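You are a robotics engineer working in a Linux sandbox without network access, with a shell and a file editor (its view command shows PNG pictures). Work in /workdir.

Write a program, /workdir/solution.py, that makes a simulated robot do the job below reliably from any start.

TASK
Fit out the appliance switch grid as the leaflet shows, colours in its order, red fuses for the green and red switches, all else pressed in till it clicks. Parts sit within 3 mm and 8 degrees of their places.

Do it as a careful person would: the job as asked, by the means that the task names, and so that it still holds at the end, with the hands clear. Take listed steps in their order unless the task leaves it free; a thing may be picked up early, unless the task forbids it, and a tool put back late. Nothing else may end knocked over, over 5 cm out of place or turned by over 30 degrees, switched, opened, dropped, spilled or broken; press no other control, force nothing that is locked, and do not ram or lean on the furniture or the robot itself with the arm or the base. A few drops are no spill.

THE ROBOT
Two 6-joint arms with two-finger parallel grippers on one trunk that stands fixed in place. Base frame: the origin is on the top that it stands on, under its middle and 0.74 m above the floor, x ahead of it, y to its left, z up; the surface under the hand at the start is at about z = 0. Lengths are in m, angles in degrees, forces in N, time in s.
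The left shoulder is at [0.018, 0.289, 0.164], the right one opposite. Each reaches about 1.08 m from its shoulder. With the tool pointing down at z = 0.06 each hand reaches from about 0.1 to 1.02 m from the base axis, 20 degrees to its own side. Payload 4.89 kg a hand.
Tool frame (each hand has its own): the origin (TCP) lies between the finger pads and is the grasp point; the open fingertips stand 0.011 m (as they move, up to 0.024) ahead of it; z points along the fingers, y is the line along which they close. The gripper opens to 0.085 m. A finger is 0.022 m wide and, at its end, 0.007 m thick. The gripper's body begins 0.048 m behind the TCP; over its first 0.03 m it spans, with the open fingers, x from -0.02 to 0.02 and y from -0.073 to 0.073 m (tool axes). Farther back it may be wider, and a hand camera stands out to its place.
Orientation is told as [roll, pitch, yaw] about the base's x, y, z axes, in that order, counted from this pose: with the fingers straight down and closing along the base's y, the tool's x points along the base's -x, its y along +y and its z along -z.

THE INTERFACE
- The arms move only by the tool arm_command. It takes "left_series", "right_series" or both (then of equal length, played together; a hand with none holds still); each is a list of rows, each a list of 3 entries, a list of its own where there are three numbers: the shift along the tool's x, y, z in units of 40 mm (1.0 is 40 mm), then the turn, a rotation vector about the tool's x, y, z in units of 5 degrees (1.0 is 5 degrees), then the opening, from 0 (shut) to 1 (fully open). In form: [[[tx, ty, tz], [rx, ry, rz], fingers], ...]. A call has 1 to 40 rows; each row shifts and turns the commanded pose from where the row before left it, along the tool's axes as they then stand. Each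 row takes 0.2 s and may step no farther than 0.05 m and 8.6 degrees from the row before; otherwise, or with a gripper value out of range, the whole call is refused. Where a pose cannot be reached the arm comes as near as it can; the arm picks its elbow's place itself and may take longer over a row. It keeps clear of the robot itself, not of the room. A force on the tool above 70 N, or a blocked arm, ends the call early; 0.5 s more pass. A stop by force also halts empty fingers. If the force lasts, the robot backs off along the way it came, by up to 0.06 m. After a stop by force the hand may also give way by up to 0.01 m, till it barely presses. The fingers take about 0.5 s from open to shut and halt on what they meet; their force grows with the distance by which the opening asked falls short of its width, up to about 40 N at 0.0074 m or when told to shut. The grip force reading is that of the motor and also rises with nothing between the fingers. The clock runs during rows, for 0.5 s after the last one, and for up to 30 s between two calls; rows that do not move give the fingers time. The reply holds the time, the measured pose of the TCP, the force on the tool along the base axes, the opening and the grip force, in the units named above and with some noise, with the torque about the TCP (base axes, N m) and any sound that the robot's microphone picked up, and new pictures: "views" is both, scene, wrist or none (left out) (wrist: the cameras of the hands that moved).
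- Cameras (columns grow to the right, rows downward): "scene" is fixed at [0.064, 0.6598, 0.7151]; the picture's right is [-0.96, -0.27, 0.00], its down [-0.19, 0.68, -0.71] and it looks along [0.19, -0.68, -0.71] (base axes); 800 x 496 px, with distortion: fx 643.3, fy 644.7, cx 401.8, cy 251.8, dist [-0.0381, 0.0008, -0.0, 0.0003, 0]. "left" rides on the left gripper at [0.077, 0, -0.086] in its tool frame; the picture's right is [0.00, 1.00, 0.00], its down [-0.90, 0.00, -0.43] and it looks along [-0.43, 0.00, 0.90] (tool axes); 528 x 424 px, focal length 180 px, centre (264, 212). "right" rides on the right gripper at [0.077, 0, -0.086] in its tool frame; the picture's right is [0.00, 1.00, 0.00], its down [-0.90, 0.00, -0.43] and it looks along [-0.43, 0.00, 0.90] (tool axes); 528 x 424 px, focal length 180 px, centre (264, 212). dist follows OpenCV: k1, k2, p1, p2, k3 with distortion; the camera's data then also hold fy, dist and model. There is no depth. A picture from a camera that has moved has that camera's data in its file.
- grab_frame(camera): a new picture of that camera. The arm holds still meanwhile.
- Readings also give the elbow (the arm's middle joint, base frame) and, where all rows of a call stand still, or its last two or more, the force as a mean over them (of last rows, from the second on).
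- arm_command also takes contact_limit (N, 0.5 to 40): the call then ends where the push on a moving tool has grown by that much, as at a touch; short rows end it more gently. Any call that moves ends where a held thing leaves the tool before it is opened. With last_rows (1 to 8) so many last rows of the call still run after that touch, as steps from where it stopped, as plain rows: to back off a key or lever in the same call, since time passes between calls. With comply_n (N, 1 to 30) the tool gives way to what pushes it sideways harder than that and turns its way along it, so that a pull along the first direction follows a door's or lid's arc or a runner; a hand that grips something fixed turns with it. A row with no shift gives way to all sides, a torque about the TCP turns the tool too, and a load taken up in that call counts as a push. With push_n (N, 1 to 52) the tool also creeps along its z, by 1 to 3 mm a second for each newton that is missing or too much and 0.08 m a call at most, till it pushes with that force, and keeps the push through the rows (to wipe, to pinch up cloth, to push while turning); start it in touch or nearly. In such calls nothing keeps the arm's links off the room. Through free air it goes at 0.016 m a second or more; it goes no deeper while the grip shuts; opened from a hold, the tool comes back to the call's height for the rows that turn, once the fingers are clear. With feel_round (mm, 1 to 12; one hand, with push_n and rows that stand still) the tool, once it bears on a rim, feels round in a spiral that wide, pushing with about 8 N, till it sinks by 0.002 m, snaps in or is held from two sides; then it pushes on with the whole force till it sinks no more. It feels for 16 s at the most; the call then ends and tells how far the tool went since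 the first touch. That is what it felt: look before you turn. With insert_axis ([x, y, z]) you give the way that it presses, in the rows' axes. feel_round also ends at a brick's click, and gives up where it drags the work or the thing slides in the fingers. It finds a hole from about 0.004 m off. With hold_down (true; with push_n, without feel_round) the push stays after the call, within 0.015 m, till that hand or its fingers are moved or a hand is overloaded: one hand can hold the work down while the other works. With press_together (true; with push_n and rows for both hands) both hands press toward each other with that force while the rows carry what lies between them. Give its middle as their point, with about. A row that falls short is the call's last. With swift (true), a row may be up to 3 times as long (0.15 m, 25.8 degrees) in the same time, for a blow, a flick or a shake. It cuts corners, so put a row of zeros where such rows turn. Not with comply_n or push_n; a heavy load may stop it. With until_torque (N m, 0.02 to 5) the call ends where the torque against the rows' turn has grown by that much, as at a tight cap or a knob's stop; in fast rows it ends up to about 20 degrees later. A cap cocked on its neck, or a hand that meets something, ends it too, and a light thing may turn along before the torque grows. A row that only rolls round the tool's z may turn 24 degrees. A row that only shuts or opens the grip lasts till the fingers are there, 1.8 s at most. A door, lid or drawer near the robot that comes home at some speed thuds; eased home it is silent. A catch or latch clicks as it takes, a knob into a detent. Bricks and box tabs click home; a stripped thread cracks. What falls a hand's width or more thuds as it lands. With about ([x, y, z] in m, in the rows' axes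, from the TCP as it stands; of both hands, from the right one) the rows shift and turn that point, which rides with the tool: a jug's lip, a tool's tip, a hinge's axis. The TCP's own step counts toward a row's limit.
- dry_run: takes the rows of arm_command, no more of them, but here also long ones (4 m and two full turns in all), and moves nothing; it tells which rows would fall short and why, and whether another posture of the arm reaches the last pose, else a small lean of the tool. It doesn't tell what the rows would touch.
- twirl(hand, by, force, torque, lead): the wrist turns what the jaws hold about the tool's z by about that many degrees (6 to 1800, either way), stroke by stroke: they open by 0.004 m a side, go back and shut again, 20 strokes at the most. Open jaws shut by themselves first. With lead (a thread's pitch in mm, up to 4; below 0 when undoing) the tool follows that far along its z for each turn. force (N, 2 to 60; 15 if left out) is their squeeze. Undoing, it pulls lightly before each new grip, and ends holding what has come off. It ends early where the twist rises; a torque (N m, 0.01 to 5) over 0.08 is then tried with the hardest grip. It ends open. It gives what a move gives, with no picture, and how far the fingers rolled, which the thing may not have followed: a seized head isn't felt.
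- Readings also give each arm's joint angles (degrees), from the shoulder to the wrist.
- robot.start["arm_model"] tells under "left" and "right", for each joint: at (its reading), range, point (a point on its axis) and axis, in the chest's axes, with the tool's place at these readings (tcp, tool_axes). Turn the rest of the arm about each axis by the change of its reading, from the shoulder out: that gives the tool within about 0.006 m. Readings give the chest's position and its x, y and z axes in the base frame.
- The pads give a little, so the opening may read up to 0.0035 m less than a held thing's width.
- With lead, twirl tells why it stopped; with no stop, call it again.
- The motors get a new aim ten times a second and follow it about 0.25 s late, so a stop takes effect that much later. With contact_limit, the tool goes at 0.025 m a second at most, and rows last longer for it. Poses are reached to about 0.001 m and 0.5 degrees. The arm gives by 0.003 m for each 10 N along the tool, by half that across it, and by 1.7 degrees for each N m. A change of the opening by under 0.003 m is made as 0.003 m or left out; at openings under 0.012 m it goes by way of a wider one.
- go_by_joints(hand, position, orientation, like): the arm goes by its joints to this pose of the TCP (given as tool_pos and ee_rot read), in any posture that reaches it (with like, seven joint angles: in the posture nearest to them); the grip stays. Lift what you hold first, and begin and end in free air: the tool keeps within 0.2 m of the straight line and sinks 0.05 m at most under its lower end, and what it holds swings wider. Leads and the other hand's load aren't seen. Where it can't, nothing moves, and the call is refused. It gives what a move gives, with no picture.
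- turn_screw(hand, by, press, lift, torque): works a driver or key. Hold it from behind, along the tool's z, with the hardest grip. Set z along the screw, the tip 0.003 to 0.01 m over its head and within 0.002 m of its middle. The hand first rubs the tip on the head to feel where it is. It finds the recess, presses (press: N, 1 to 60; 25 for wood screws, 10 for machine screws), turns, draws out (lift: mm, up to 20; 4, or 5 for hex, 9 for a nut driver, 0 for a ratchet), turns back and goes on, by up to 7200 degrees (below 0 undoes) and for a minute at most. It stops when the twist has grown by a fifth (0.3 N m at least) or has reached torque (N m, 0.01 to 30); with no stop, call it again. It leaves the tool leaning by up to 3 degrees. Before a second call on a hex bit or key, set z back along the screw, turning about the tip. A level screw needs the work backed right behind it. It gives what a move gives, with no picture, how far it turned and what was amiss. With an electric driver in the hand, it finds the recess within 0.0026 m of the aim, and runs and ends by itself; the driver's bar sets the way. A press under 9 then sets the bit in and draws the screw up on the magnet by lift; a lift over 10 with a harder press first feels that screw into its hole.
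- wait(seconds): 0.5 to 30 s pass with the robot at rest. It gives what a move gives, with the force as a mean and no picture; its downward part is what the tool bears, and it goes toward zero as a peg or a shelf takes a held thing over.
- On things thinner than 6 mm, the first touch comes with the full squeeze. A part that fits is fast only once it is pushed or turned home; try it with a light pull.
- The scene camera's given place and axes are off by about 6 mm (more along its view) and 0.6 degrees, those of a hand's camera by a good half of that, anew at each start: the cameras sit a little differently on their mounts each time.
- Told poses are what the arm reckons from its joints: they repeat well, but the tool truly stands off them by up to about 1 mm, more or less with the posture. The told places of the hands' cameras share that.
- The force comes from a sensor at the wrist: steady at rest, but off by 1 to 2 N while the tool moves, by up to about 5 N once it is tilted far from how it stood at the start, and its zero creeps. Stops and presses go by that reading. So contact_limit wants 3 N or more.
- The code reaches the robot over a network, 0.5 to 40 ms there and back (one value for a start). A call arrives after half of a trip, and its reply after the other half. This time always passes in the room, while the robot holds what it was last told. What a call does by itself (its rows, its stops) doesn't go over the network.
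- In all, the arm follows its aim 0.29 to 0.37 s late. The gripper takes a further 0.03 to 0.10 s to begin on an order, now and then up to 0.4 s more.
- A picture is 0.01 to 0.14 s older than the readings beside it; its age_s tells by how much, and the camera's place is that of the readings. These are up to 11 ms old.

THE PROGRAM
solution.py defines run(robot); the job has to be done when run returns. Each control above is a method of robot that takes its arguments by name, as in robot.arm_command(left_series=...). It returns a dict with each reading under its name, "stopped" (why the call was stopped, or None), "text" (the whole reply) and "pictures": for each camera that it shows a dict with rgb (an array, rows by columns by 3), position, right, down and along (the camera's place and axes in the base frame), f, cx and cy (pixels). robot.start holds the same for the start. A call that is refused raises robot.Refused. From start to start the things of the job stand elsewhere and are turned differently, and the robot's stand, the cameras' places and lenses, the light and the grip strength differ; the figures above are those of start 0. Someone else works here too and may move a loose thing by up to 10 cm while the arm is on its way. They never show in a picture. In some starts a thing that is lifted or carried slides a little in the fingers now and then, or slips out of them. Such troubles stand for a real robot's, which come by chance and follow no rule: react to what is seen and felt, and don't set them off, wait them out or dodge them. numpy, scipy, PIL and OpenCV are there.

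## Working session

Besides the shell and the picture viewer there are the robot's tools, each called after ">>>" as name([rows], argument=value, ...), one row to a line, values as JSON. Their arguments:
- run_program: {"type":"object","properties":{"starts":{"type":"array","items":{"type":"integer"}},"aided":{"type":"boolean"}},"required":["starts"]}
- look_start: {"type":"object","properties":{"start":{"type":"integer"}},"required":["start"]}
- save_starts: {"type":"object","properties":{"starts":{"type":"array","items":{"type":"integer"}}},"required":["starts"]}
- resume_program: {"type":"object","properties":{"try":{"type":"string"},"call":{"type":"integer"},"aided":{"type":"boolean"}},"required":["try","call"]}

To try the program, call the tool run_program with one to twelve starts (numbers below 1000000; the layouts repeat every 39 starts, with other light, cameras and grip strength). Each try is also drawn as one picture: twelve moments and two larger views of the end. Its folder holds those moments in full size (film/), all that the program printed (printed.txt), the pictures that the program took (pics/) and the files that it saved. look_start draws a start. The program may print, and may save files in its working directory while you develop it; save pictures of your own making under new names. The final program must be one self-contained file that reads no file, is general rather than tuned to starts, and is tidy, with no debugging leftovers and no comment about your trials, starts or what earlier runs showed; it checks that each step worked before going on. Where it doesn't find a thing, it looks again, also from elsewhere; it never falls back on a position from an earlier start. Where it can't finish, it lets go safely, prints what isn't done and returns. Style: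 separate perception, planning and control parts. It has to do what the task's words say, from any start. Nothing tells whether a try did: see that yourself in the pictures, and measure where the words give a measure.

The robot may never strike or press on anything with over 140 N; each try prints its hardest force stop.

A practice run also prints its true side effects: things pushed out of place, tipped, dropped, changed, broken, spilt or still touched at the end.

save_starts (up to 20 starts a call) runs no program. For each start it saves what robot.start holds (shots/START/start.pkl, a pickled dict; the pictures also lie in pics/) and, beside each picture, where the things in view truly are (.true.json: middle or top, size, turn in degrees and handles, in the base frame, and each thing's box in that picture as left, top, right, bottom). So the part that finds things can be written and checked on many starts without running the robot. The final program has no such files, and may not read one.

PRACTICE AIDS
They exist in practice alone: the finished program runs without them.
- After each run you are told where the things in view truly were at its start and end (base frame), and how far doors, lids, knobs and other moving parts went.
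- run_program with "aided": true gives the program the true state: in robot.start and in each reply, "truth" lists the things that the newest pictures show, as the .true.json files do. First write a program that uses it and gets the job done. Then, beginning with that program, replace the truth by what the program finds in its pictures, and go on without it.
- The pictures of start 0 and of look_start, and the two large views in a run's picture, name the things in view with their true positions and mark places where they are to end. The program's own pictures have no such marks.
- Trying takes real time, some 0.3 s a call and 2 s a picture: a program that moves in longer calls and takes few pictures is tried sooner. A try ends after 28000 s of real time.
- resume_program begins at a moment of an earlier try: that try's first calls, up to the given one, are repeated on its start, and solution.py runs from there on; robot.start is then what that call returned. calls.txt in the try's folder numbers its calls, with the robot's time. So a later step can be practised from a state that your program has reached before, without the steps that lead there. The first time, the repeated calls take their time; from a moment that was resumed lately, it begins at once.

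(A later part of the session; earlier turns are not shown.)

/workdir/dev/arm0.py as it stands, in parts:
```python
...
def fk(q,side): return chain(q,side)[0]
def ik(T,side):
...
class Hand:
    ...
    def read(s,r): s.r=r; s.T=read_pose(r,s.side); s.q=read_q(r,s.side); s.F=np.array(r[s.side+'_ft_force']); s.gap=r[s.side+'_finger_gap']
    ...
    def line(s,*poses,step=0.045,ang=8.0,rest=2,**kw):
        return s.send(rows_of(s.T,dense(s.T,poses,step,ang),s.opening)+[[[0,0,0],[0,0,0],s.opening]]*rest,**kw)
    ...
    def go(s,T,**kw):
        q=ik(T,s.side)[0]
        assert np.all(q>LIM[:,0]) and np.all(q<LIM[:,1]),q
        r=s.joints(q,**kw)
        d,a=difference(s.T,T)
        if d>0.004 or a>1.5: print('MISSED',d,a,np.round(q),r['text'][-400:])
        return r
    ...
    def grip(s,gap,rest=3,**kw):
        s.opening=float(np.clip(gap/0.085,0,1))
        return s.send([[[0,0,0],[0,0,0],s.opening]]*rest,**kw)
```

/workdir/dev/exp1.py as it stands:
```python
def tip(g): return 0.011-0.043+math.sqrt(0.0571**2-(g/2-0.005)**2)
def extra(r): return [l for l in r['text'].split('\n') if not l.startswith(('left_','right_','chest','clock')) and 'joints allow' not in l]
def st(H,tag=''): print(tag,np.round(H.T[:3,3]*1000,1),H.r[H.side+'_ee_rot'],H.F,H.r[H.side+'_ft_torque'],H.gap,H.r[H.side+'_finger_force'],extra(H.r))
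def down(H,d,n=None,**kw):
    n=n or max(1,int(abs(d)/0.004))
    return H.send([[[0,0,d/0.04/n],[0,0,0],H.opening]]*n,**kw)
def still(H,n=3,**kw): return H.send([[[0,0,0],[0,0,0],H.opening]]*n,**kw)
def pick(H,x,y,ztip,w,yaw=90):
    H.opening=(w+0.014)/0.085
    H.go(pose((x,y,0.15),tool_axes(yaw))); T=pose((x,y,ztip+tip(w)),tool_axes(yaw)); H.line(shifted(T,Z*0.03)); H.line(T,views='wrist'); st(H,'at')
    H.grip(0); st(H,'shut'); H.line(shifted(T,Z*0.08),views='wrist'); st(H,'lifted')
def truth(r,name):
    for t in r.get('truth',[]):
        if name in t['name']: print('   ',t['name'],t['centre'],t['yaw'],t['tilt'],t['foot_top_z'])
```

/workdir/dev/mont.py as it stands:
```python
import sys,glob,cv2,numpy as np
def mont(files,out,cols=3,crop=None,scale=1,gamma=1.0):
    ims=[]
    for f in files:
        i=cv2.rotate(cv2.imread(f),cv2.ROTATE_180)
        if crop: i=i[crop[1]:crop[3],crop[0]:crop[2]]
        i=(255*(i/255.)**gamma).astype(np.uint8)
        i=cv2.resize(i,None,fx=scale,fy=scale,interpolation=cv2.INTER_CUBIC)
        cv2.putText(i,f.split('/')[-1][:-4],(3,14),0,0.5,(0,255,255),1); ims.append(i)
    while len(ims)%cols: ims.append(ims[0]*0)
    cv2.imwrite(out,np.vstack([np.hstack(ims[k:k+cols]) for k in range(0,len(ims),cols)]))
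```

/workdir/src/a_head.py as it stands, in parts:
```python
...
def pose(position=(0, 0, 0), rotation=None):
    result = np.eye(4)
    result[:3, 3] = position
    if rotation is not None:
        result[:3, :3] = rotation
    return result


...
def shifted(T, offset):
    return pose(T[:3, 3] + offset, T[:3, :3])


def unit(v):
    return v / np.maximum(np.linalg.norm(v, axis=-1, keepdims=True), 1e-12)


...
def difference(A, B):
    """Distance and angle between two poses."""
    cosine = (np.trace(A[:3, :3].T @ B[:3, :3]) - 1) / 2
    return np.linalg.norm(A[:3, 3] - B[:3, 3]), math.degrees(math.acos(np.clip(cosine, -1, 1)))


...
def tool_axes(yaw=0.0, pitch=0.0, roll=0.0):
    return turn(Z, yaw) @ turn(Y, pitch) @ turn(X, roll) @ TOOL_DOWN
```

```bash
cd /workdir; grep -v '^    fuse [hc]' runs/011*/printed.txt | cut -c1-200 | head -130; python3 -c "
import sys; sys.path.insert(0,'dev')
from mont import *
fs=sorted(glob.glob('runs/011*/pics/*_right.png'))[1:]
print(len(fs))
mont(fs[:12],'view/a.png',4,crop=(100,60,428,330),scale=1.2,gamma=0.7)
mont(fs[12:],'view/b.png',4,crop=(100,60,428,330),scale=1.2,gamma=0.7)
"
```

```text
at [325.  227.2  63.2] [0.1, 0.0, 89.8] [-0.7  1.   0.1] [-0.16, -0.11, 0.01] 0.0441 0.0 []
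shut [325.  227.2  63.3] [0.1, 0.0, 90.0] [-1.1  0.9  0.2] [-0.16, -0.15, 0.0] 0.03 48.6 []
lifted [325.5 226.4 143.8] [0.1, 0.0, 90.0] [-0.3 -0.4 -0.5] [0.04, -0.04, -0.01] 0.03 48.5 []
hover [338.3  23.4 105.5] [0.1, 0.0, 90.0] [-0.3  0.2  0.8] [-0.03, -0.04, 0.0] 0.03 49.1 []
stopped stopped in row 6 (right hand): the force on the tool changed by as much as was asked; the commanded pose now lies on the row's line, as far along as the tool got
touch [338.2  23.6  88.7] [0.1, 0.0, 90.0] [-1.3 -0.2 -3.9] [0.0, -0.13, -0.01] 0.03 49.0 ["stopped in row 6 (right hand): the force on the tool changed by as much as was asked; the commanded pose now
push [338.5  24.2  74.7] [0.1, -0.1, 90.0] [-9.5 -8.9 42.7] [-0.17, 0.13, 0.04] 0.03 48.5 ['heard: snap']
open [338.5  24.3  74.7] [0.0, -0.1, 90.0] [-0.8 -0.3  0.1] [0.04, -0.12, 0.01] 0.0372 0.0 []
at [324.9 272.8  63.4] [-0.2, 0.4, 90.0] [-1.   0.   0.4] [-0.01, -0.15, 0.0] 0.0441 0.1 []
shut [324.9 272.7  63.6] [-0.2, 0.3, 90.0] [-1.1  0.1  0.8] [0.0, -0.17, 0.0] 0.03 48.7 []
lifted [324.9 273.3 143.4] [0.1, 0.0, 90.0] [-0.8  0.6 -0.7] [-0.08, -0.12, -0.01] 0.03 48.3 []
hover [338.2  -4.3 105.8] [0.1, 0.0, 90.0] [-0.3 -0.3 -0.5] [0.04, -0.04, 0.0] 0.03 48.8 []
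stopped stopped in row 6 (right hand): the force on the tool changed by as much as was asked; the commanded pose now lies on the row's line, as far along as the tool got
touch [338.2  -4.1  89. ] [0.1, 0.0, 90.0] [-0.4  0.8 -3. ] [-0.11, -0.1, 0.0] 0.03 48.6 ["stopped in row 6 (right hand): the force on the tool changed by as much as was asked; the commanded pose now 
push [338.6  -3.5  75. ] [0.0, -0.2, 90.0] [-10.6  -8.8  43.2] [-0.3, 0.12, 0.02] 0.03 48.6 ['heard: snap']
open [338.6  -3.3  75. ] [0.0, -0.1, 90.0] [-1.   1.   0.5] [-0.16, -0.15, 0.0] 0.0372 0.1 []
at [ 409.6 -189.7   41.2] [0.0, -0.2, 90.0] [-0.5  0.5  0.5] [-0.08, -0.08, 0.01] 0.0718 0.0 []
shut [ 409.7 -189.7   41.4] [0.0, -0.2, 90.0] [0.5 0.3 0.6] [0.01, 0.1, 0.02] 0.0581 48.6 []
lifted [ 410.  -189.7  121.4] [-0.1, 0.3, 90.0] [-1.   0.1 -1.3] [-0.03, -0.16, 0.0] 0.0581 49.0 []
hover [337.4   9.7  89.5] [-0.1, -0.3, 90.0] [-0.3  0.9 -0.8] [-0.13, -0.05, 0.0] 0.0581 48.7 []
d [338.3   9.9  87.3] [-0.1, -0.3, 90.0] [-0.6  0.1 -0.5] [-0.03, -0.09, 0.01] 0.0581 48.4 []
d [338.   10.1  85.2] [-0.1, -0.3, 90.0] [-0.1 -0.5 -0.2] [0.05, -0.02, 0.0] 0.0581 49.1 []
d [337.9  10.1  84.5] [0.0, -0.3, 90.0] [-1.  -0.7  2.6] [-0.02, -0.03, 0.02] 0.0581 48.8 []
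d [337.9  10.1  84.5] [0.0, -0.3, 90.0] [-2.  -1.5  7.4] [-0.08, -0.02, 0.01] 0.0581 48.7 []
d [338.   10.3  84.4] [0.0, -0.3, 90.0] [-3.2 -2.7 12.6] [-0.06, 0.0, 0.0] 0.0581 49.1 []
d [338.1  10.4  84.3] [0.0, -0.2, 90.0] [-3.8 -3.3 17.7] [-0.12, 0.1, 0.0] 0.0581 48.7 []
d [338.2  10.6  84.3] [0.0, -0.2, 90.0] [-4.8 -4.3 22.5] [-0.14, 0.12, -0.01] 0.0581 49.5 []
d [337.9  10.3  74.8] [0.0, -0.2, 90.0] [-0.3  0.2  3.8] [-0.09, 0.0, 0.01] 0.0581 49.4 []
d [338.   10.4  74.8] [0.0, -0.2, 90.0] [-0.8 -0.6  8.8] [-0.12, 0.04, 0.01] 0.0581 48.7 []
d [338.3  10.7  74.7] [0.0, -0.2, 90.0] [-1.4 -1.2 14.1] [-0.15, 0.09, 0.01] 0.0581 49.0 []
d [338.6  11.1  74.5] [0.0, -0.2, 90.0] [-0.3 -1.2 18.6] [-0.16, 0.14, 0.0] 0.0581 48.3 []
d [338.7  11.   74.4] [-0.1, -0.3, 90.0] [-2.3 -0.4 23.4] [-0.15, 0.14, 0.0] 0.0581 48.9 []
d [338.7  11.1  74.2] [-0.2, -0.4, 90.0] [-3.2 -3.9 28.9] [-0.11, 0.09, 0.0] 0.0581 48.9 []
d [338.6  11.   73.6] [-0.2, -0.6, 90.0] [-3.6 -2.  32.2] [-0.12, 0.2, 0.01] 0.0581 48.9 []
open [338.5  10.9  73.9] [-0.2, -0.6, 90.0] [0.4 0.5 0. ] [-0.08, 0.04, 0.01] 0.0688 0.0 []
at [ 240.  -114.7   54.6] [0.0, -0.4, 90.0] [-0.7  0.4 -0.2] [-0.07, -0.1, 0.01] 0.0201 0.0 []
shut [ 240.  -114.7   54.6] [0.0, -0.4, 90.0] [-0.7  0.6  0.1] [-0.07, -0.11, 0.0] 0.0065 46.8 []
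lifted [ 240.1 -114.9  133.8] [-0.2, 0.1, 90.0] [0.2 0.3 0.1] [-0.05, 0.01, -0.01] 0.0065 47.1 []
hover [338.5  23.5 107.6] [-0.2, 0.2, 90.0] [-0.4  0.4 -0.2] [-0.09, -0.06, 0.0] 0.0065 46.9 []
d [338.2  23.4 105.8] [-0.2, 0.2, 90.0] [0.2 0.  0. ] [-0.02, 0.03, 0.01] 0.0065 46.6 []
d [338.6  23.6 104.6] [-0.2, 0.2, 90.0] [-0.4  0.4  2.6] [-0.11, -0.02, 0.0] 0.0065 47.6 []
d [338.6  23.6 104.5] [-0.2, 0.2, 90.0] [-0.5 -0.3  5.7] [-0.09, 0.04, 0.0] 0.0065 47.1 []
d [338.7  23.7 104.5] [-0.2, 0.3, 90.0] [-1.6 -1.  10.7] [-0.17, 0.06, -0.01] 0.0065 47.3 []
open [338.7  23.7 104.5] [-0.2, 0.2, 90.0] [0.  0.4 0.1] [-0.07, -0.01, 0.0] 0.0201 0.1 []
    brown fuse [0.24, -0.157, 0.025] -90.0 0 [0.012, 0.037]
    red fuse [0.331, 0.056, 0.019] -34.0 90 [0.016, 0.022]
    brown fuse [0.24, -0.199, 0.025] -90.0 0 [0.012, 0.037]
    red fuse [0.24, -0.241, 0.025] -90.0 0 [0.012, 0.037]
at [ 240.3 -157.1   54.4] [0.0, 0.0, 90.0] [-0.9  0.3  0.1] [-0.04, -0.12, 0.01] 0.0201 0.1 []
shut [ 240.3 -157.1   54.4] [0.0, 0.0, 90.0] [-0.9  0.   0.3] [0.0, -0.12, 0.01] 0.0065 47.6 []
lifted [ 239.3 -156.9  133.7] [0.0, 0.0, 90.0] [-0.3 -0.2 -0.9] [0.02, -0.04, -0.01] 0.0065 47.1 []
hover [339.8  -4.3 108.9] [0.0, 0.0, 90.0] [-0.6 -0.5  0. ] [0.06, -0.09, 0.01] 0.0065 46.7 []
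d [339.7  -4.4 106.8] [0.0, 0.0, 90.0] [-0.8 -0.4 -0.2] [0.05, -0.12, 0.01] 0.0065 46.5 []
d [339.6  -4.4 104.5] [0.0, 0.0, 90.0] [-1.  -0.6  0.1] [0.07, -0.13, 0.0] 0.0065 46.9 []
d [339.5  -4.3 103.7] [0.0, 0.0, 90.0] [-1.7 -0.1  2.9] [0.0, -0.03, 0.01] 0.0065 47.4 []
d [339.2  -4.2 100.6] [0.0, 0.0, 90.0] [-0.6  0.3 -0.5] [0.0, 0.02, 0.01] 0.0065 46.9 []
d [339.7  -3.8  98.6] [0.1, 0.0, 90.0] [-2.8  0.4  1. ] [-0.09, 0.03, 0.01] 0.0065 47.0 []
d [339.8  -3.7  96.6] [0.0, 0.0, 90.0] [-0.5  0.7  0.1] [-0.12, 0.01, 0.0] 0.0065 47.5 []
d [339.7  -3.8  94.3] [0.0, 0.0, 90.0] [-0.3 -0.4  0.4] [0.04, 0.0, 0.01] 0.0065 47.2 []
d [339.7  -3.9  92.7] [0.0, 0.0, 90.0] [ 0.2 -0.1  0.5] [-0.04, 0.07, 0.01] 0.0065 47.0 []
d [339.6  -3.9  92.7] [0.0, 0.0, 90.0] [-0.4 -0.9  4.9] [-0.06, 0.15, 0.0] 0.0065 46.8 []
d [339.6  -3.8  92.7] [0.0, 0.0, 90.0] [-1.5 -2.  10.3] [-0.08, 0.16, 0.0] 0.0065 47.0 []
open [339.6  -3.9  92.6] [0.0, 0.0, 90.0] [ 0.5  0.2 -0.6] [-0.05, 0.07, 0.0] 0.0201 0.1 []
    brown fuse [0.339, -0.003, 0.064] -90.0 0 [0.051, 0.076]
    red fuse [0.332, 0.056, 0.019] -34.0 90 [0.016, 0.023]
    brown fuse [0.24, -0.199, 0.025] -90.0 0 [0.012, 0.037]
    red fuse [0.24, -0.241, 0.025] -90.0 0 [0.012, 0.037]
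at [ 318.1 -188.1   43.6] [0.0, 0.0, 90.0] [-0.1  0.5 -0.6] [-0.08, -0.01, 0.0] 0.03 0.0 []
shut [ 318.1 -188.2   43.6] [0.0, 0.0, 90.0] [-0.6  0.4 -0.3] [-0.07, -0.07, 0.0] 0.0156 48.8 []
lifted [ 317.5 -188.5  124.5] [0.0, 0.0, 90.0] [ 0.1  0.4 -0.2] [-0.07, 0.01, 0.0] 0.0156 48.7 []
hover [337.5  23.7 108.1] [0.0, 0.0, 90.0] [-0.1  0.2 -0.2] [-0.04, -0.01, 0.01] 0.0156 49.3 []
d [337.9  24.1 106.2] [0.0, 0.0, 90.0] [ 0.2 -0.6 -0.2] [0.06, 0.03, 0.0] 0.0156 48.4 []
d [338.  24. 104.] [0.0, 0.0, 90.0] [ 0.1  0.7 -0.3] [-0.11, 0.02, -0.01] 0.0156 48.4 []
d [338.   24.2 101.8] [0.0, 0.0, 90.0] [ 0.1  0.  -0.2] [-0.01, 0.02, 0.01] 0.0156 48.4 []
d [337.8  24.1  99.7] [0.0, 0.0, 90.0] [ 0.1  0.2 -0.1] [-0.04, 0.02, 0.01] 0.0156 48.7 []
d [337.9  24.   98.1] [0.0, 0.0, 90.0] [-0.5 -0.3 -0.2] [0.04, -0.07, 0.0] 0.0156 48.5 []
d [337.8  24.2  96.2] [0.0, 0.0, 90.0] [ 1.  -0.2  0.2] [0.02, 0.09, 0.01] 0.0156 48.8 []
d [338.1  24.2  94.6] [0.0, 0.0, 90.0] [-0.1 -0.3  1.7] [0.01, 0.0, 0.01] 0.0156 48.7 []
d [338.2  24.3  94.5] [0.0, 0.0, 90.0] [-0.1 -0.5  5.1] [0.0, 0.02, 0.01] 0.0156 48.7 []
d [338.5  24.6  94.4] [-0.1, 0.0, 90.0] [-0.6 -1.1  9.8] [-0.02, 0.05, 0.01] 0.0156 48.8 []
d [338.1  24.3  93.5] [0.0, 0.0, 90.1] [-0.8 -2.8 12.7] [-0.04, 0.23, 0.04] 0.0156 49.0 ['heard: snap']
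d [338.2  24.3  93.5] [0.0, 0.0, 90.2] [-2.5 -4.  17.7] [-0.02, 0.23, 0.07] 0.0156 48.7 []
d [338.2  24.4  93.4] [0.0, -0.1, 90.2] [-3.4 -5.2 22.7] [-0.05, 0.27, 0.1] 0.0156 48.3 []
d [338.3  24.5  93.4] [-0.1, -0.1, 90.3] [-4.5 -6.2 27.4] [-0.05, 0.27, 0.16] 0.0156 48.9 []
d [338.4  24.7  92.3] [-0.2, -0.2, 90.2] [-2.8 -5.4 29.5] [-0.07, 0.24, 0.11] 0.0156 48.3 []
d [338.4  25.   90.8] [-0.2, -0.2, 90.2] [-2.8 -4.5 30.5] [-0.13, 0.23, 0.1] 0.0156 48.3 []
d [338.5  25.2  88.7] [-0.2, -0.3, 90.2] [-4.  -2.1 30.7] [-0.11, 0.21, 0.1] 0.0156 49.1 []
d [338.7  25.2  86.4] [-0.2, -0.3, 90.2] [-4.8 -2.5 30.6] [-0.04, 0.1, 0.1] 0.0156 49.0 []
d [338.7  25.3  86. ] [-0.1, -0.2, 90.3] [-4.9 -3.3 34.5] [-0.05, 0.21, 0.11] 0.0156 48.5 []
open [338.7  25.3  86.1] [0.0, -0.3, 90.4] [-0.3 -0.4  0.1] [0.05, -0.03, 0.0] 0.0304 0.1 []
at [ 350.6 -219.2   43.6] [0.2, 0.3, 89.9] [-0.1  0.8 -0.5] [-0.12, -0.02, 0.0] 0.0304 0.0 []
shut [ 350.5 -219.2   43.7] [-0.3, 0.1, 89.9] [0.2 0.2 0. ] [-0.03, 0.03, -0.01] 0.0156 48.8 []
lifted [ 351.8 -218.8  124.3] [0.2, 0.3, 90.4] [ 0.3  0.3 -0.7] [-0.05, 0.03, -0.02] 0.0156 48.9 []
hover [338.8  -2.8 108.3] [0.0, 0.1, 89.9] [-0.3 -0.1 -0.3] [0.0, -0.04, 0.0] 0.0156 48.9 []
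d [338.8  -2.9 106.4] [0.0, 0.1, 89.9] [-0.5 -0.6  0.5] [0.07, -0.08, 0.01] 0.0156 49.1 []
d [338.9  -2.7 104.2] [0.0, 0.1, 89.9] [-0.8  0.4  0. ] [-0.07, -0.12, 0.01] 0.0156 48.3 []
d [339.1  -3.  102. ] [0.0, 0.1, 89.9] [-0.3 -0.7  0.2] [0.09, -0.05, 0.0] 0.0156 49.2 []
d [338.8  -2.8 100.2] [0.0, 0.1, 89.9] [0.1 0.2 0.2] [-0.04, 0.02, 0.0] 0.0156 48.8 []
d [338.9  -3.1  98.1] [0.0, 0.1, 89.9] [-0.7  0.7 -0.3] [-0.12, -0.1, 0.0] 0.0156 49.2 []
d [338.9  -3.   95.9] [0.0, 0.1, 89.9] [-0.3  0.7  0. ] [-0.13, -0.04, 0.01] 0.0156 49.0 []
d [338.9  -3.2  94.2] [0.0, 0.2, 89.9] [-1.1 -0.5  0. ] [-0.05, -0.13, 0.0] 0.0156 49.2 []
d [339.   -3.1  93.4] [0.0, 0.2, 89.9] [-1.3 -0.6  3.9] [-0.08, -0.1, 0.01] 0.0156 48.6 []
d [339.2  -3.1  93.3] [0.0, 0.2, 89.9] [-1.7 -1.2  7.9] [-0.12, -0.02, 0.01] 0.0156 48.8 []
d [339.3  -3.   93. ] [0.0, 0.2, 89.9] [-3.  -1.9 12.4] [-0.17, -0.01, 0.01] 0.0156 48.6 []
d [339.2  -2.9  92.8] [0.0, 0.2, 89.9] [-4.  -3.1 17.6] [-0.17, 0.03, 0.0] 0.0156 49.0 []
d [339.   -3.   92.8] [-0.2, 0.1, 89.9] [-2.4 -2.6 20.2] [-0.15, -0.02, 0.01] 0.0156 49.3 []
d [338.9  -2.7  91.9] [0.0, 0.2, 89.8] [-5.9 -3.1 23.6] [-0.28, 0.14, -0.06] 0.0156 48.6 ['heard: snap']
d [339.   -2.5  91.7] [-0.1, 0.1, 89.8] [-5.9 -3.8 27.6] [-0.28, 0.13, -0.08] 0.0156 48.9 []
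d [339.   -2.1  90.1] [-0.1, 0.1, 89.7] [-6.7 -4.1 29.8] [-0.26, 0.03, -0.11] 0.0156 49.0 []
d [338.8  -2.1  88.8] [-0.2, -0.1, 89.7] [-5.7 -1.9 30.1] [-0.11, 0.03, -0.11] 0.0156 48.6 []
d [338.9  -2.2  86.8] [-0.2, -0.1, 89.7] [-5.6 -2.3 29.8] [-0.08, 0.09, -0.13] 0.0156 48.6 []
d [339.1  -1.9  86.3] [-0.1, -0.2, 89.7] [-6.3 -3.4 32.9] [-0.04, 0.15, -0.12] 0.0156 48.5 []
open [339.1  -1.9  86.3] [-0.1, -0.3, 89.6] [-0.6  0.1  0.2] [-0.02, -0.08, 0.0] 0.0304 0.1 []
30
```

View /workdir/view/a.png

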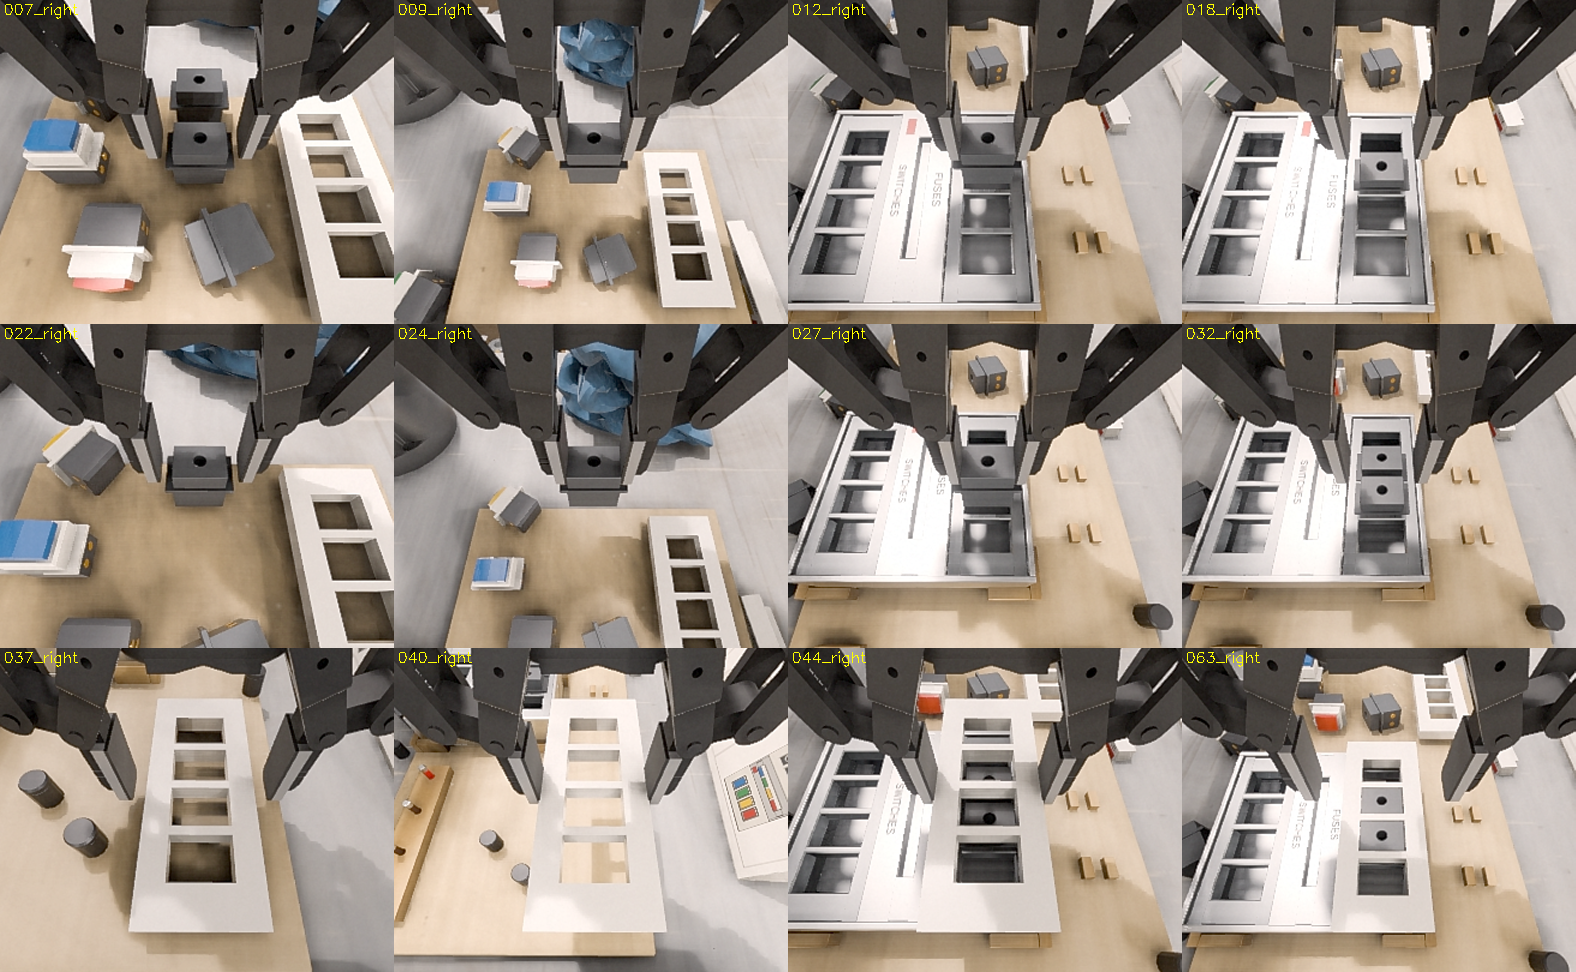

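View /workdir/view/b.png

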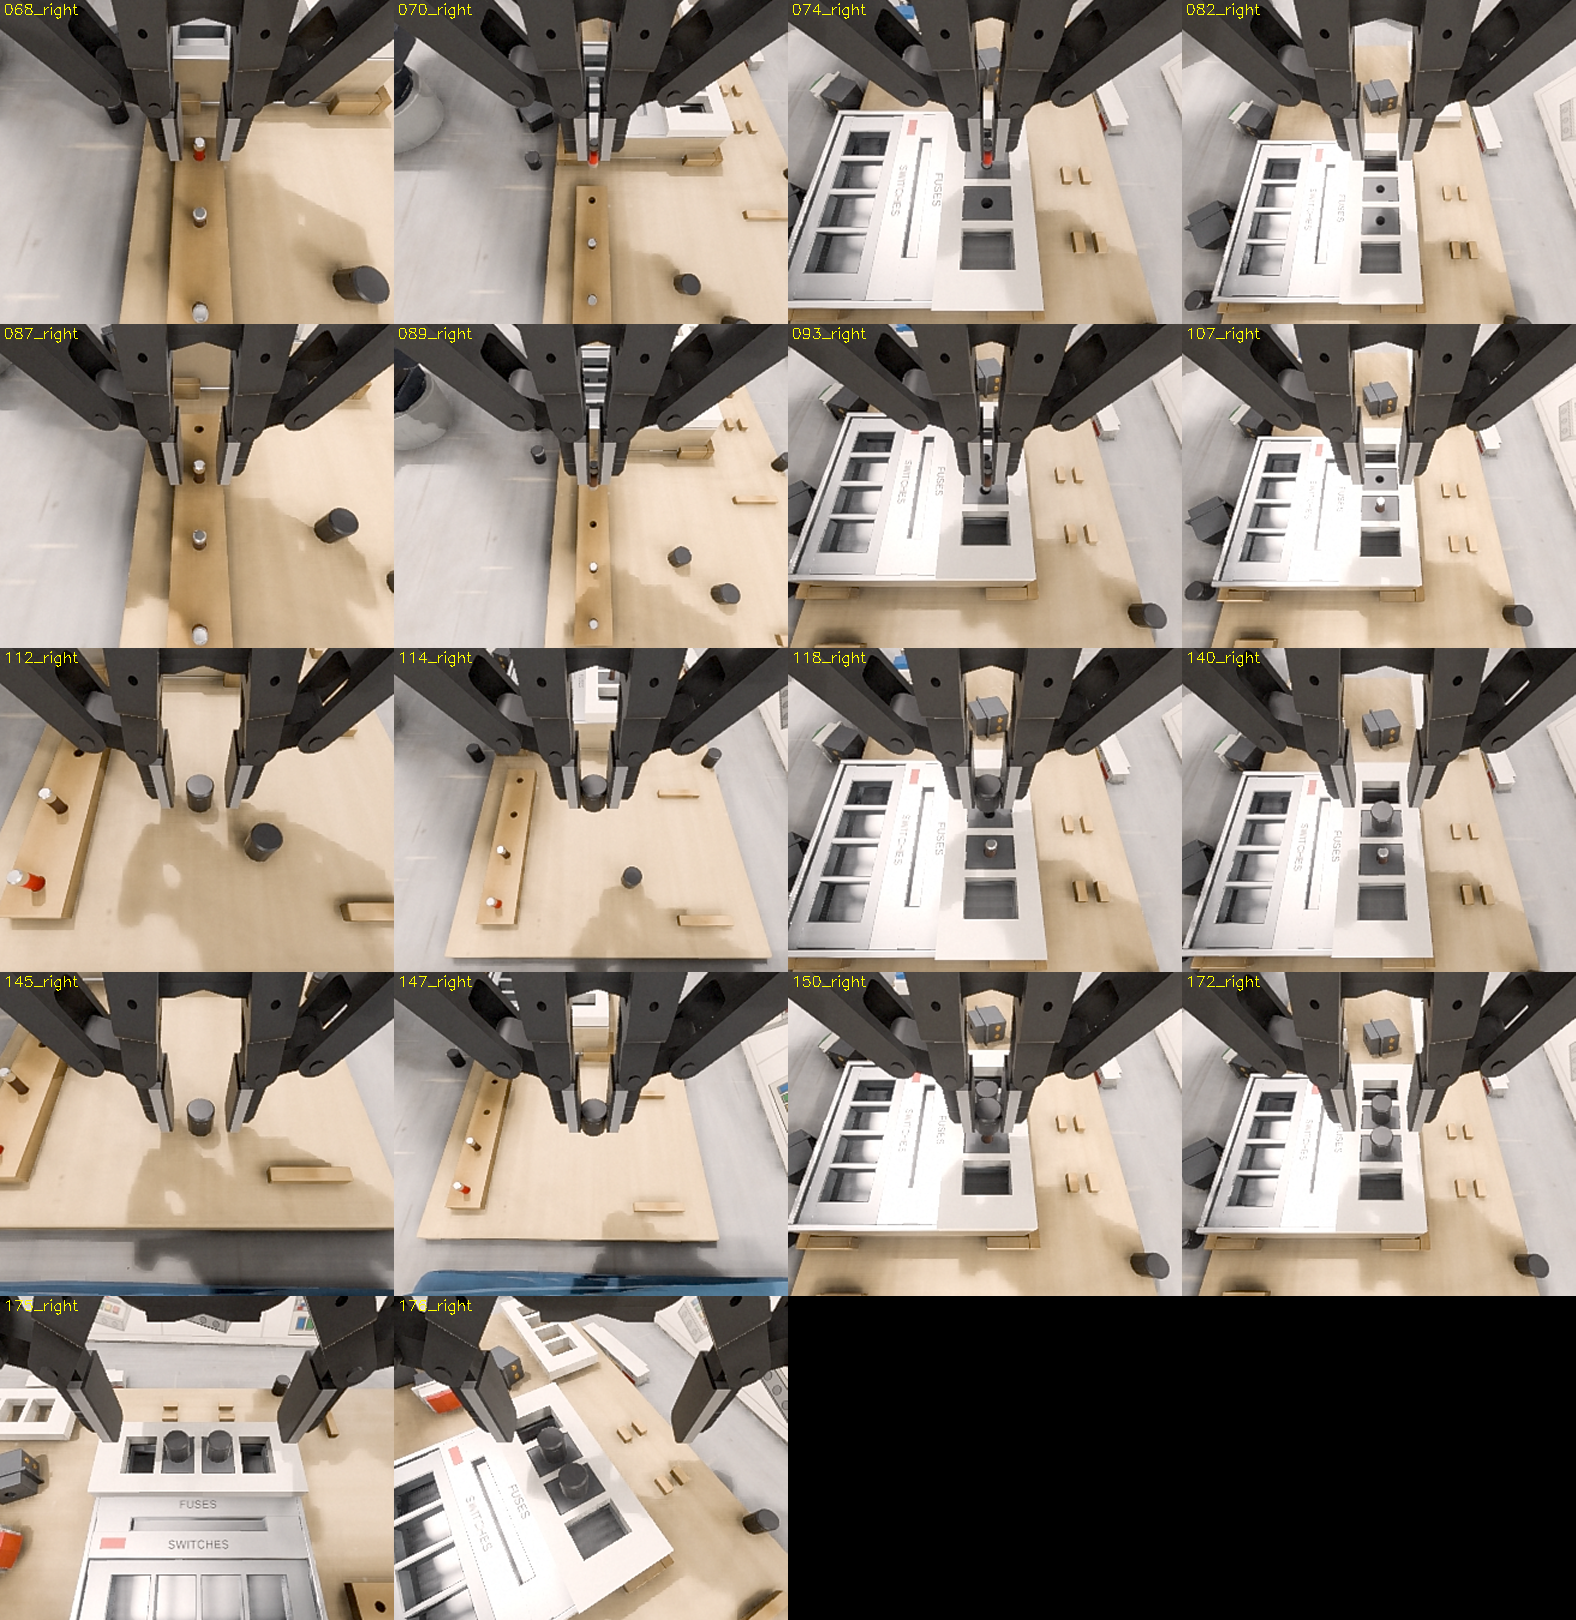

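```bash
cd /workdir; sed -n 50,64p runs/011*/calls.txt | cut -c1-150; cat > dev/e12.py <<'EOF'
def run(robot):
    R=Hand(robot,'right')
    R.grip(0); st(R,'shut')
    for y in (0.011+0.063,0.011-0.063,0.011):
        R.line(pose((0.339+(0.022 if y==0.011 else 0),y,0.10),tool_axes(90)))
        down(R,0.03,contact_limit=6); st(R,'touch')
        for f in (20,30,40,50):
            r=still(R,8,push_n=f); st(R,'push')
        R.line(shifted(R.T,Z*0.03)); 
    r=R.line(shifted(R.T,Z*0.03),views='wrist'); truth(r,'plate')
EOF
cat src/a_head.py dev/arm0.py dev/exp1.py dev/e12.py > solution.py
```

```text
50 88.2 s arm_command
51 89.5 s arm_command
52 91.0 s arm_command
53 92.3 s arm_command
54 93.9 s arm_command
55 95.4 s arm_command
56 96.7 s arm_command
57 99.2 s arm_command
58 100.5 s arm_command
59 101.5 s arm_command
60 102.4 s arm_command
61 103.3 s arm_command
62 104.2 s arm_command
63 106.2 s arm_command
64 107.7 s arm_command
```

>>> resume_program(try="011_start4", call=63, aided=true)

```text
start 4: the program ran to its end; ended at 150 s after 23 calls; force stops 0; side effects: none; picture: runs/012_start4/film.png
truly, at the start (base frame, m): brown fuse middle [0.24, -0.157, 0.025], turned -90.0 degrees; red fuse middle [0.24, -0.115, 0.025], turned -90.0 degrees; brown fuse middle [0.24, -0.199, 0.025], turned -90.0 degrees; red fuse middle [0.24, -0.241, 0.025], turned -90.0 degrees; blue fridge switch middle [0.245, 0.227, 0.034], turned -90.0 degrees; fuse holder middle [0.339, 0.174, 0.024], turned 21.0 degrees; fuse cap middle [0.453, -0.082, 0.021], turned 62.0 degrees; green hood switch middle [0.17, 0.145, 0.013], turned -20.0 degrees; fuse holder middle [0.169, 0.005, 0.012], turned -54.0 degrees; fuse cap middle [0.175, -0.063, 0.009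], turned -46.0 degrees; yellow washer switch middle [0.244, 0.294, 0.025], turned -30.0 degrees; fuse holder middle [0.325, 0.227, 0.031], turned -90.0 degrees; fuse cap middle [0.318, -0.188, 0.021], turned 13.0 degrees; red hob switch middle [0.277, 0.172, 0.025], turned 89.0 degrees; fuse holder middle [0.325, 0.273, 0.031], turned -90.0 degrees; fuse cap middle [0.351, -0.219, 0.021], turned 37.0 degrees
truly, at the end (base frame, m): brown fuse middle [0.241, -0.157, 0.025], turned -90.0 degrees; brown fuse middle [0.241, -0.199, 0.025], turned -90.0 degrees; red fuse middle [0.241, -0.241, 0.025], turned -90.0 degrees; blue fridge switch middle [0.246, 0.227, 0.034], turned -90.0 degrees; fuse holder middle [0.339, 0.174, 0.024], turned 21.0 degrees; fuse cap middle [0.454, -0.082, 0.021], turned 62.0 degrees; green hood switch middle [0.17, 0.145, 0.013], turned -20.0 degrees; fuse holder middle [0.169, 0.005, 0.012], turned -54.0 degrees; fuse cap middle [0.175, -0.063, 0.009], turned -46.0 degrees; yellow washer switch middle [0.245, 0.294, 0.025], turned -30.0 degrees; fuse holder middle [0.339, 0.025, 0.043], turned -90.0 degrees; fuse cap middle [0.319, -0.188, 0.021], turned 13.0 degrees; red hob switch middle [0.278, 0.173, 0.025], turned 89.0 degrees; fuse holder middle [0.339, -0.003, 0.043], turned -90.0 degrees; fuse cap middle [0.352, -0.219, 0.021], turned 37.0 degrees; cover plate middle [0.411, 0.21, 0.024], turned -90.0 degrees
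shut [338.5  23.7 104.4] [-0.2, 0.2, 90.0] [-0.1  0.5  0.3] [-0.08, -0.01, 0.01] 0.0 39.3 []
stopped stopped in row 5 (right hand): the force on the tool changed by as much as was asked; the commanded pose now lies on the row's line, as far along as the tool got
touch [338.7  74.6  85.7] [0.0, -0.2, 89.9] [-0.7  0.2  1.5] [-0.09, -0.09, -0.01] 0.0 38.7 ["stopped in row 5 (right hand): the force on the tool changed by as much as was asked; the commanded pose now lies on the row's line, as far along as the tool got"]
push [338.9  74.8  84.7] [0.0, -0.2, 89.9] [-4.3 -0.3 19.8] [-0.29, 0.07, -0.09] 0.0 38.7 []
push [339.   74.9  84.6] [-0.2, -0.1, 89.9] [-3.7 -0.9 29. ] [-0.4, 0.09, -0.07] 0.0 38.8 []
push [339.2  75.   84.5] [-0.2, 0.0, 89.9] [-5.3 -2.5 38.8] [-0.51, 0.15, -0.11] 0.0 38.6 []
push [339.3  75.2  84.4] [-0.3, 0.2, 89.9] [-7.3 -4.2 48.4] [-0.64, 0.18, -0.1] 0.0 39.0 []
stopped stopped in row 6 (right hand): the force on the tool changed by as much as was asked; the commanded pose now lies on the row's line, as far along as the tool got
touch [339.4 -51.5  85.7] [0.3, 0.1, 89.9] [-1.4 -0.6  3.8] [0.03, -0.1, 0.03] 0.0 39.0 ["stopped in row 6 (right hand): the force on the tool changed by as much as was asked; the commanded pose now lies on the row's line, as far along as the tool got"]
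push [339.4 -51.6  84.8] [0.1, -0.2, 89.9] [-2.2 -2.9 21.7] [0.11, -0.07, 0.04] 0.0 38.7 []
push [339.5 -51.6  84.7] [0.0, -0.3, 90.0] [-4.  -4.5 29.4] [0.15, -0.03, 0.05] 0.0 38.8 []
push [339.5 -51.5  84.5] [0.0, -0.3, 90.0] [-6.2 -6.3 40. ] [0.1, 0.03, 0.02] 0.0 38.8 []
push [339.6 -51.4  84.5] [0.0, -0.3, 90.0] [-8.7 -8.2 50.9] [0.04, 0.05, 0.03] 0.0 39.3 []
stopped stopped in row 6 (right hand): the force on the tool changed by as much as was asked; the commanded pose now lies on the row's line, as far along as the tool got
touch [361.3  11.   85.7] [-0.2, 0.0, 89.9] [ 0.7 -0.4  0.7] [0.06, 0.07, 0.0] 0.0 39.6 ["stopped in row 6 (right hand): the force on the tool changed by as much as was asked; the commanded pose now lies on the row's line, as far along as the tool got"]
push [361.5  11.2  85.4] [-0.3, 0.0, 90.0] [-3.1 -4.2 20. ] [-0.06, 0.21, 0.09] 0.0 38.6 []
push [361.2  10.9  84.5] [-0.2, 0.0, 90.0] [-5.2 -5.7 27.9] [-0.14, 0.25, 0.08] 0.0 39.0 ['heard: snap']
push [361.2  11.   84.5] [-0.3, 0.0, 90.0] [-7.7 -8.2 40.3] [-0.2, 0.33, 0.06] 0.0 38.9 []
push [361.3  11.   84.4] [-0.3, 0.0, 90.0] [-9.8 -9.9 50.3] [-0.28, 0.35, 0.07] 0.0 38.9 []
```

```bash
cd /workdir; cat > dev/e13.py <<'EOF'
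def frame(z,x):
    z=unit(np.array(z,float)); x=unit(np.array(x,float)); return np.stack([x,np.cross(z,x),z],1)
def run(robot):
    L=Hand(robot,'left'); R=Hand(robot,'right')
    L.line(shifted(L.T,Z*0.08)); R.line(shifted(R.T,Z*0.08))
    H=np.array([0.3,0,0.22])
    # module style: same closing axis
    a=unit(np.array([0,-1,-1.])); b=unit(np.array([0,1,-1.]))
    RA=frame(a,b); RB=frame(b,a)
    for gA,gB,name in ((0.032,0.040,'module'),(0.016,0.024,'cap')):
        L.opening=gA/0.085; R.opening=gB/0.085
        TA=pose(H-a*(tip(gA)-0.008),RA)   # finger centre line through H
        print(ik(TA,'left').round())
        TB=lambda d:pose(H-b*(0.011+d+tip(gB)),RB)
        print(ik(TB(0),'right').round())
        if name=='module':
            L.go(TA); R.go(TB(0.08))
        else: L.line(TA)
        for d in (0.04,0.03,0.02,0.012,0.007,0.003):
            R.line(TB(d)); print(name,d,np.round(difference(R.T,TB(d)),4),R.F,extra(R.r))
        robot.grab_frame(camera='left'); robot.grab_frame(camera='right'); robot.grab_frame(camera='scene')
        R.line(TB(0.08))
    # strip style: strip along x
    gA,gB=0.026,0.024
    L.opening=gA/0.085; R.opening=gB/0.085
    for off in (0.06,0.045,0.035):
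        TA=pose(H+X*off/2-a*(tip(gA)-0.005),frame(a,X)); TB=lambda d:pose(H-X*off/2-b*(0.002+d+tip(gB)),frame(b,-X))
        print(ik(TA,'left').round(),ik(TB(0),'right').round())
        if off==0.06:
            R.line(shifted(R.T,-b*0.1)); L.go(TA); R.go(TB(0.15))
        else: L.line(TA)
        for d in (0.08,0.06,0.04,0.02,0.01,0.0):
            R.line(TB(d),contact_limit=10); print('strip',off,d,np.round(difference(R.T,TB(d)),4),R.F,extra(R.r))
        robot.grab_frame(camera='left'); robot.grab_frame(camera='right'); robot.grab_frame(camera='scene')
        R.line(TB(0.1))
EOF
cat src/a_head.py dev/arm0.py dev/exp1.py dev/e13.py > solution.py
python3 - <<'EOF'
exec(open('/workdir/solution.py').read())
H=np.array([0.3,0,0.22]);a=unit(np.array([0,-1,-1.])); b=unit(np.array([0,1,-1.]))
print(ik(pose(H-a*0.02,frame(a,b)),'left').round(),ik(pose(H-b*0.04,frame(b,a)),'right').round())
print(ik(pose(H-a*0.02,frame(a,X)),'left').round(),ik(pose(H-b*0.04,frame(b,-X)),'right').round())
print(fk(np.array([45,-40,90,50,90,0.]),'left').round(3))
EOF
```

```text
[[ 21. -17. 137. 140.  49. -62.]] [[ 18. -21. 137. 133.  48. -65.]]
[[  21.  -17.  137.  140.   49. -152.]] [[ 18. -21. 137. 133.  48.  25.]]
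[[[-0.707  0.707 -0.     0.055]
  [ 0.707  0.707 -0.     0.235]
  [ 0.    -0.    -1.     0.5  ]
  [ 0.     0.     0.     1.   ]]]
```

>>> run_program(starts=[14], aided=true)

```text
start 14: the program ran to its end; ended at 88 s after 60 calls; force stops 0; side effects: none; picture: runs/013_start14/film.png
truly, at the start (base frame, m): brown fuse middle [0.24, -0.199, 0.025], turned -90.0 degrees; red fuse middle [0.24, -0.241, 0.025], turned -90.0 degrees; blue fridge switch middle [0.245, 0.227, 0.034], turned -90.0 degrees; fuse holder middle [0.297, 0.146, 0.024], turned 13.0 degrees; fuse cap middle [0.458, 0.037, 0.021], turned -4.0 degrees; green hood switch middle [0.157, 0.124, 0.013], turned 71.0 degrees; fuse holder middle [0.309, 0.206, 0.024], turned 21.0 degrees; fuse cap middle [0.203, 0.123, 0.021], turned 89.0 degrees; yellow washer switch middle [0.245, 0.273, 0.034], turned -90.0 degrees; fuse holder middle [0.18, 0.192, 0.019], turned -115.0 degrees; fuse cap middle [0.286, -0.202, 0.021], turned 92.0 degrees; red hob switch middle [0.245, 0.181, 0.034], turned -90.0 degrees; fuse holder middle [0.344, 0.275, 0.024], turned -69.0 degrees; fuse cap middle [0.272, -0.244, 0.021], turned 71.0 degrees; cover plate middle [0.41, 0.21, 0.024], turned -90.0 degrees; cover plate middle [0.41, -0.19, 0.024], turned -90.0 degrees
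truly, at the end (base frame, m): brown fuse middle [0.24, -0.157, 0.025], turned -90.0 degrees; red fuse middle [0.24, -0.115, 0.025], turned -90.0 degrees; brown fuse middle [0.24, -0.199, 0.025], turned -90.0 degrees; red fuse middle [0.24, -0.241, 0.025], turned -90.0 degrees; blue fridge switch middle [0.245, 0.227, 0.034], turned -90.0 degrees; fuse holder middle [0.297, 0.146, 0.024], turned 13.0 degrees; fuse cap middle [0.458, 0.037, 0.021], turned -4.0 degrees; green hood switch middle [0.157, 0.124, 0.013], turned 71.0 degrees; fuse holder middle [0.309, 0.206, 0.024], turned 21.0 degrees; fuse cap middle [0.203, 0.123, 0.021], turned 89.0 degrees; yellow washer switch middle [0.245, 0.273, 0.034], turned -90.0 degrees; fuse holder middle [0.18, 0.192, 0.019], turned -115.0 degrees; fuse cap middle [0.286, -0.202, 0.021], turned 92.0 degrees; red hob switch middle [0.245, 0.181, 0.034], turned -90.0 degrees; fuse holder middle [0.344, 0.275, 0.024], turned -69.0 degrees; fuse cap middle [0.272, -0.244, 0.021], turned 71.0 degrees
[[ 21. -16. 138. 141.  49. -61.]]
[[ 19. -20. 137. 135.  48. -64.]]
module 0.04 [0.0005 0.178 ] [-0.1 -0.2 -0.4] []
module 0.03 [0.0005 0.178 ] [-0.1 -0.4  0.2] []
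module 0.02 [0.0003 0.2   ] [-0.2 -0.6 -0.5] []
module 0.012 [0.0007 0.2   ] [-0.3  0.   0.1] []
module 0.007 [0.0003 0.3   ] [-0.1 -0.2 -0.8] []
module 0.003 [0.0006 0.2   ] [-0.2 -0.4 -0.3] []
[[ 21. -16. 138. 141.  49. -61.]]
[[ 19. -20. 137. 135.  48. -64.]]
cap 0.04 [0.0005 0.3   ] [ 0.1 -0.3 -0.2] []
cap 0.03 [0.0004 0.1848] [ 0.4 -0.8 -0.3] []
cap 0.02 [0.0008 0.3162] [ 0.1  0.2 -0.9] []
cap 0.012 [0.0009 0.2236] [ 0.3 -0.2 -0.2] []
cap 0.007 [0.0006 0.2236] [ 0.  -0.9  0. ] []
cap 0.003 [0.0007 0.3162] [-0.4 -0.2 -0.4] []
[[  19.  -13.  135.  139.   48. -154.]] [[ 22. -22. 140. 139.  49.  30.]]
strip 0.06 0.08 [0.0009 0.2999] [ 0.1 -0.5 -0.3] []
strip 0.06 0.06 [3.000e-04 3.606e-01] [ 0.2 -0.2  0.3] []
strip 0.06 0.04 [0.0006 0.2449] [-0.7 -0.1 -0.1] []
strip 0.06 0.02 [0.0007 0.2999] [ 0.   0.  -0.3] []
strip 0.06 0.01 [4.000e-04 4.694e-01] [ 0.1 -0.3 -0.5] []
strip 0.06 0.0 [0.0006 0.2999] [ 0.1 -0.6 -0.3] []
[[  19.  -14.  135.  140.   48. -153.]] [[ 22. -21. 139. 138.  49.  29.]]
strip 0.045 0.08 [0.001 0.1  ] [-0.5 -0.2  0. ] []
strip 0.045 0.06 [0.0006 0.2   ] [-0.1 -0.3 -0.5] []
strip 0.045 0.04 [0.0008 0.2828] [ 0.1 -0.8 -0.2] []
strip 0.045 0.02 [0.0009 0.2828] [ 0.3 -0.7 -0.3] []
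strip 0.045 0.01 [0.0006 0.245 ] [-0.4 -1.1  0. ] []
strip 0.045 0.0 [0.001 0.374] [ 0.6 -0.3 -1. ] []
[[  20.  -15.  136.  140.   48. -153.]] [[ 21. -20. 139. 138.  49.  29.]]
strip 0.035 0.08 [0.0009 0.1414] [ 0.2 -0.5  0. ] []
strip 0.035 0.06 [0.0005 0.1414] [ 0.  -0.9 -0.2] []
strip 0.035 0.04 [0.0008 0.3743] [ 0.2 -0.2  0.4] []
strip 0.035 0.02 [0.0006 0.2236] [ 0.  -0.3  0.1] []
strip 0.035 0.01 [4.000e-04 4.121e-01] [ 0.4 -0.5 -0.4] []
strip 0.035 0.0 [2.000e-04 4.357e-01] [ 0.  -0.7 -0.3] []
```

```bash
cd /workdir; ls runs/013*/pics | grep png | tr '\n' ' '; python3 -c "
import sys; sys.path.insert(0,'dev')
from mont import *
fs=sorted(glob.glob('runs/013*/pics/*_left.png'))[1:]+sorted(glob.glob('runs/013*/pics/*_right.png'))[1:]
mont([fs[1],fs[6],fs[4],fs[9]],'view/a.png',2,gamma=0.6)
s=sorted(glob.glob('runs/013*/pics/*_scene.png'))[1:]
a=cv2.imread('view/a.png')
b=np.vstack([cv2.imread(s[k])[0:424,100:700] for k in (1,4)])
cv2.imwrite('view/a.png',np.hstack([a,b]))
"
```

```text
000_left.png 000_right.png 000_scene.png 014_left.png 015_right.png 016_scene.png 027_left.png 028_right.png 029_scene.png 044_left.png 045_right.png 046_scene.png 057_left.png 058_right.png 059_scene.png 070_left.png 071_right.png 072_scene.png 
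```

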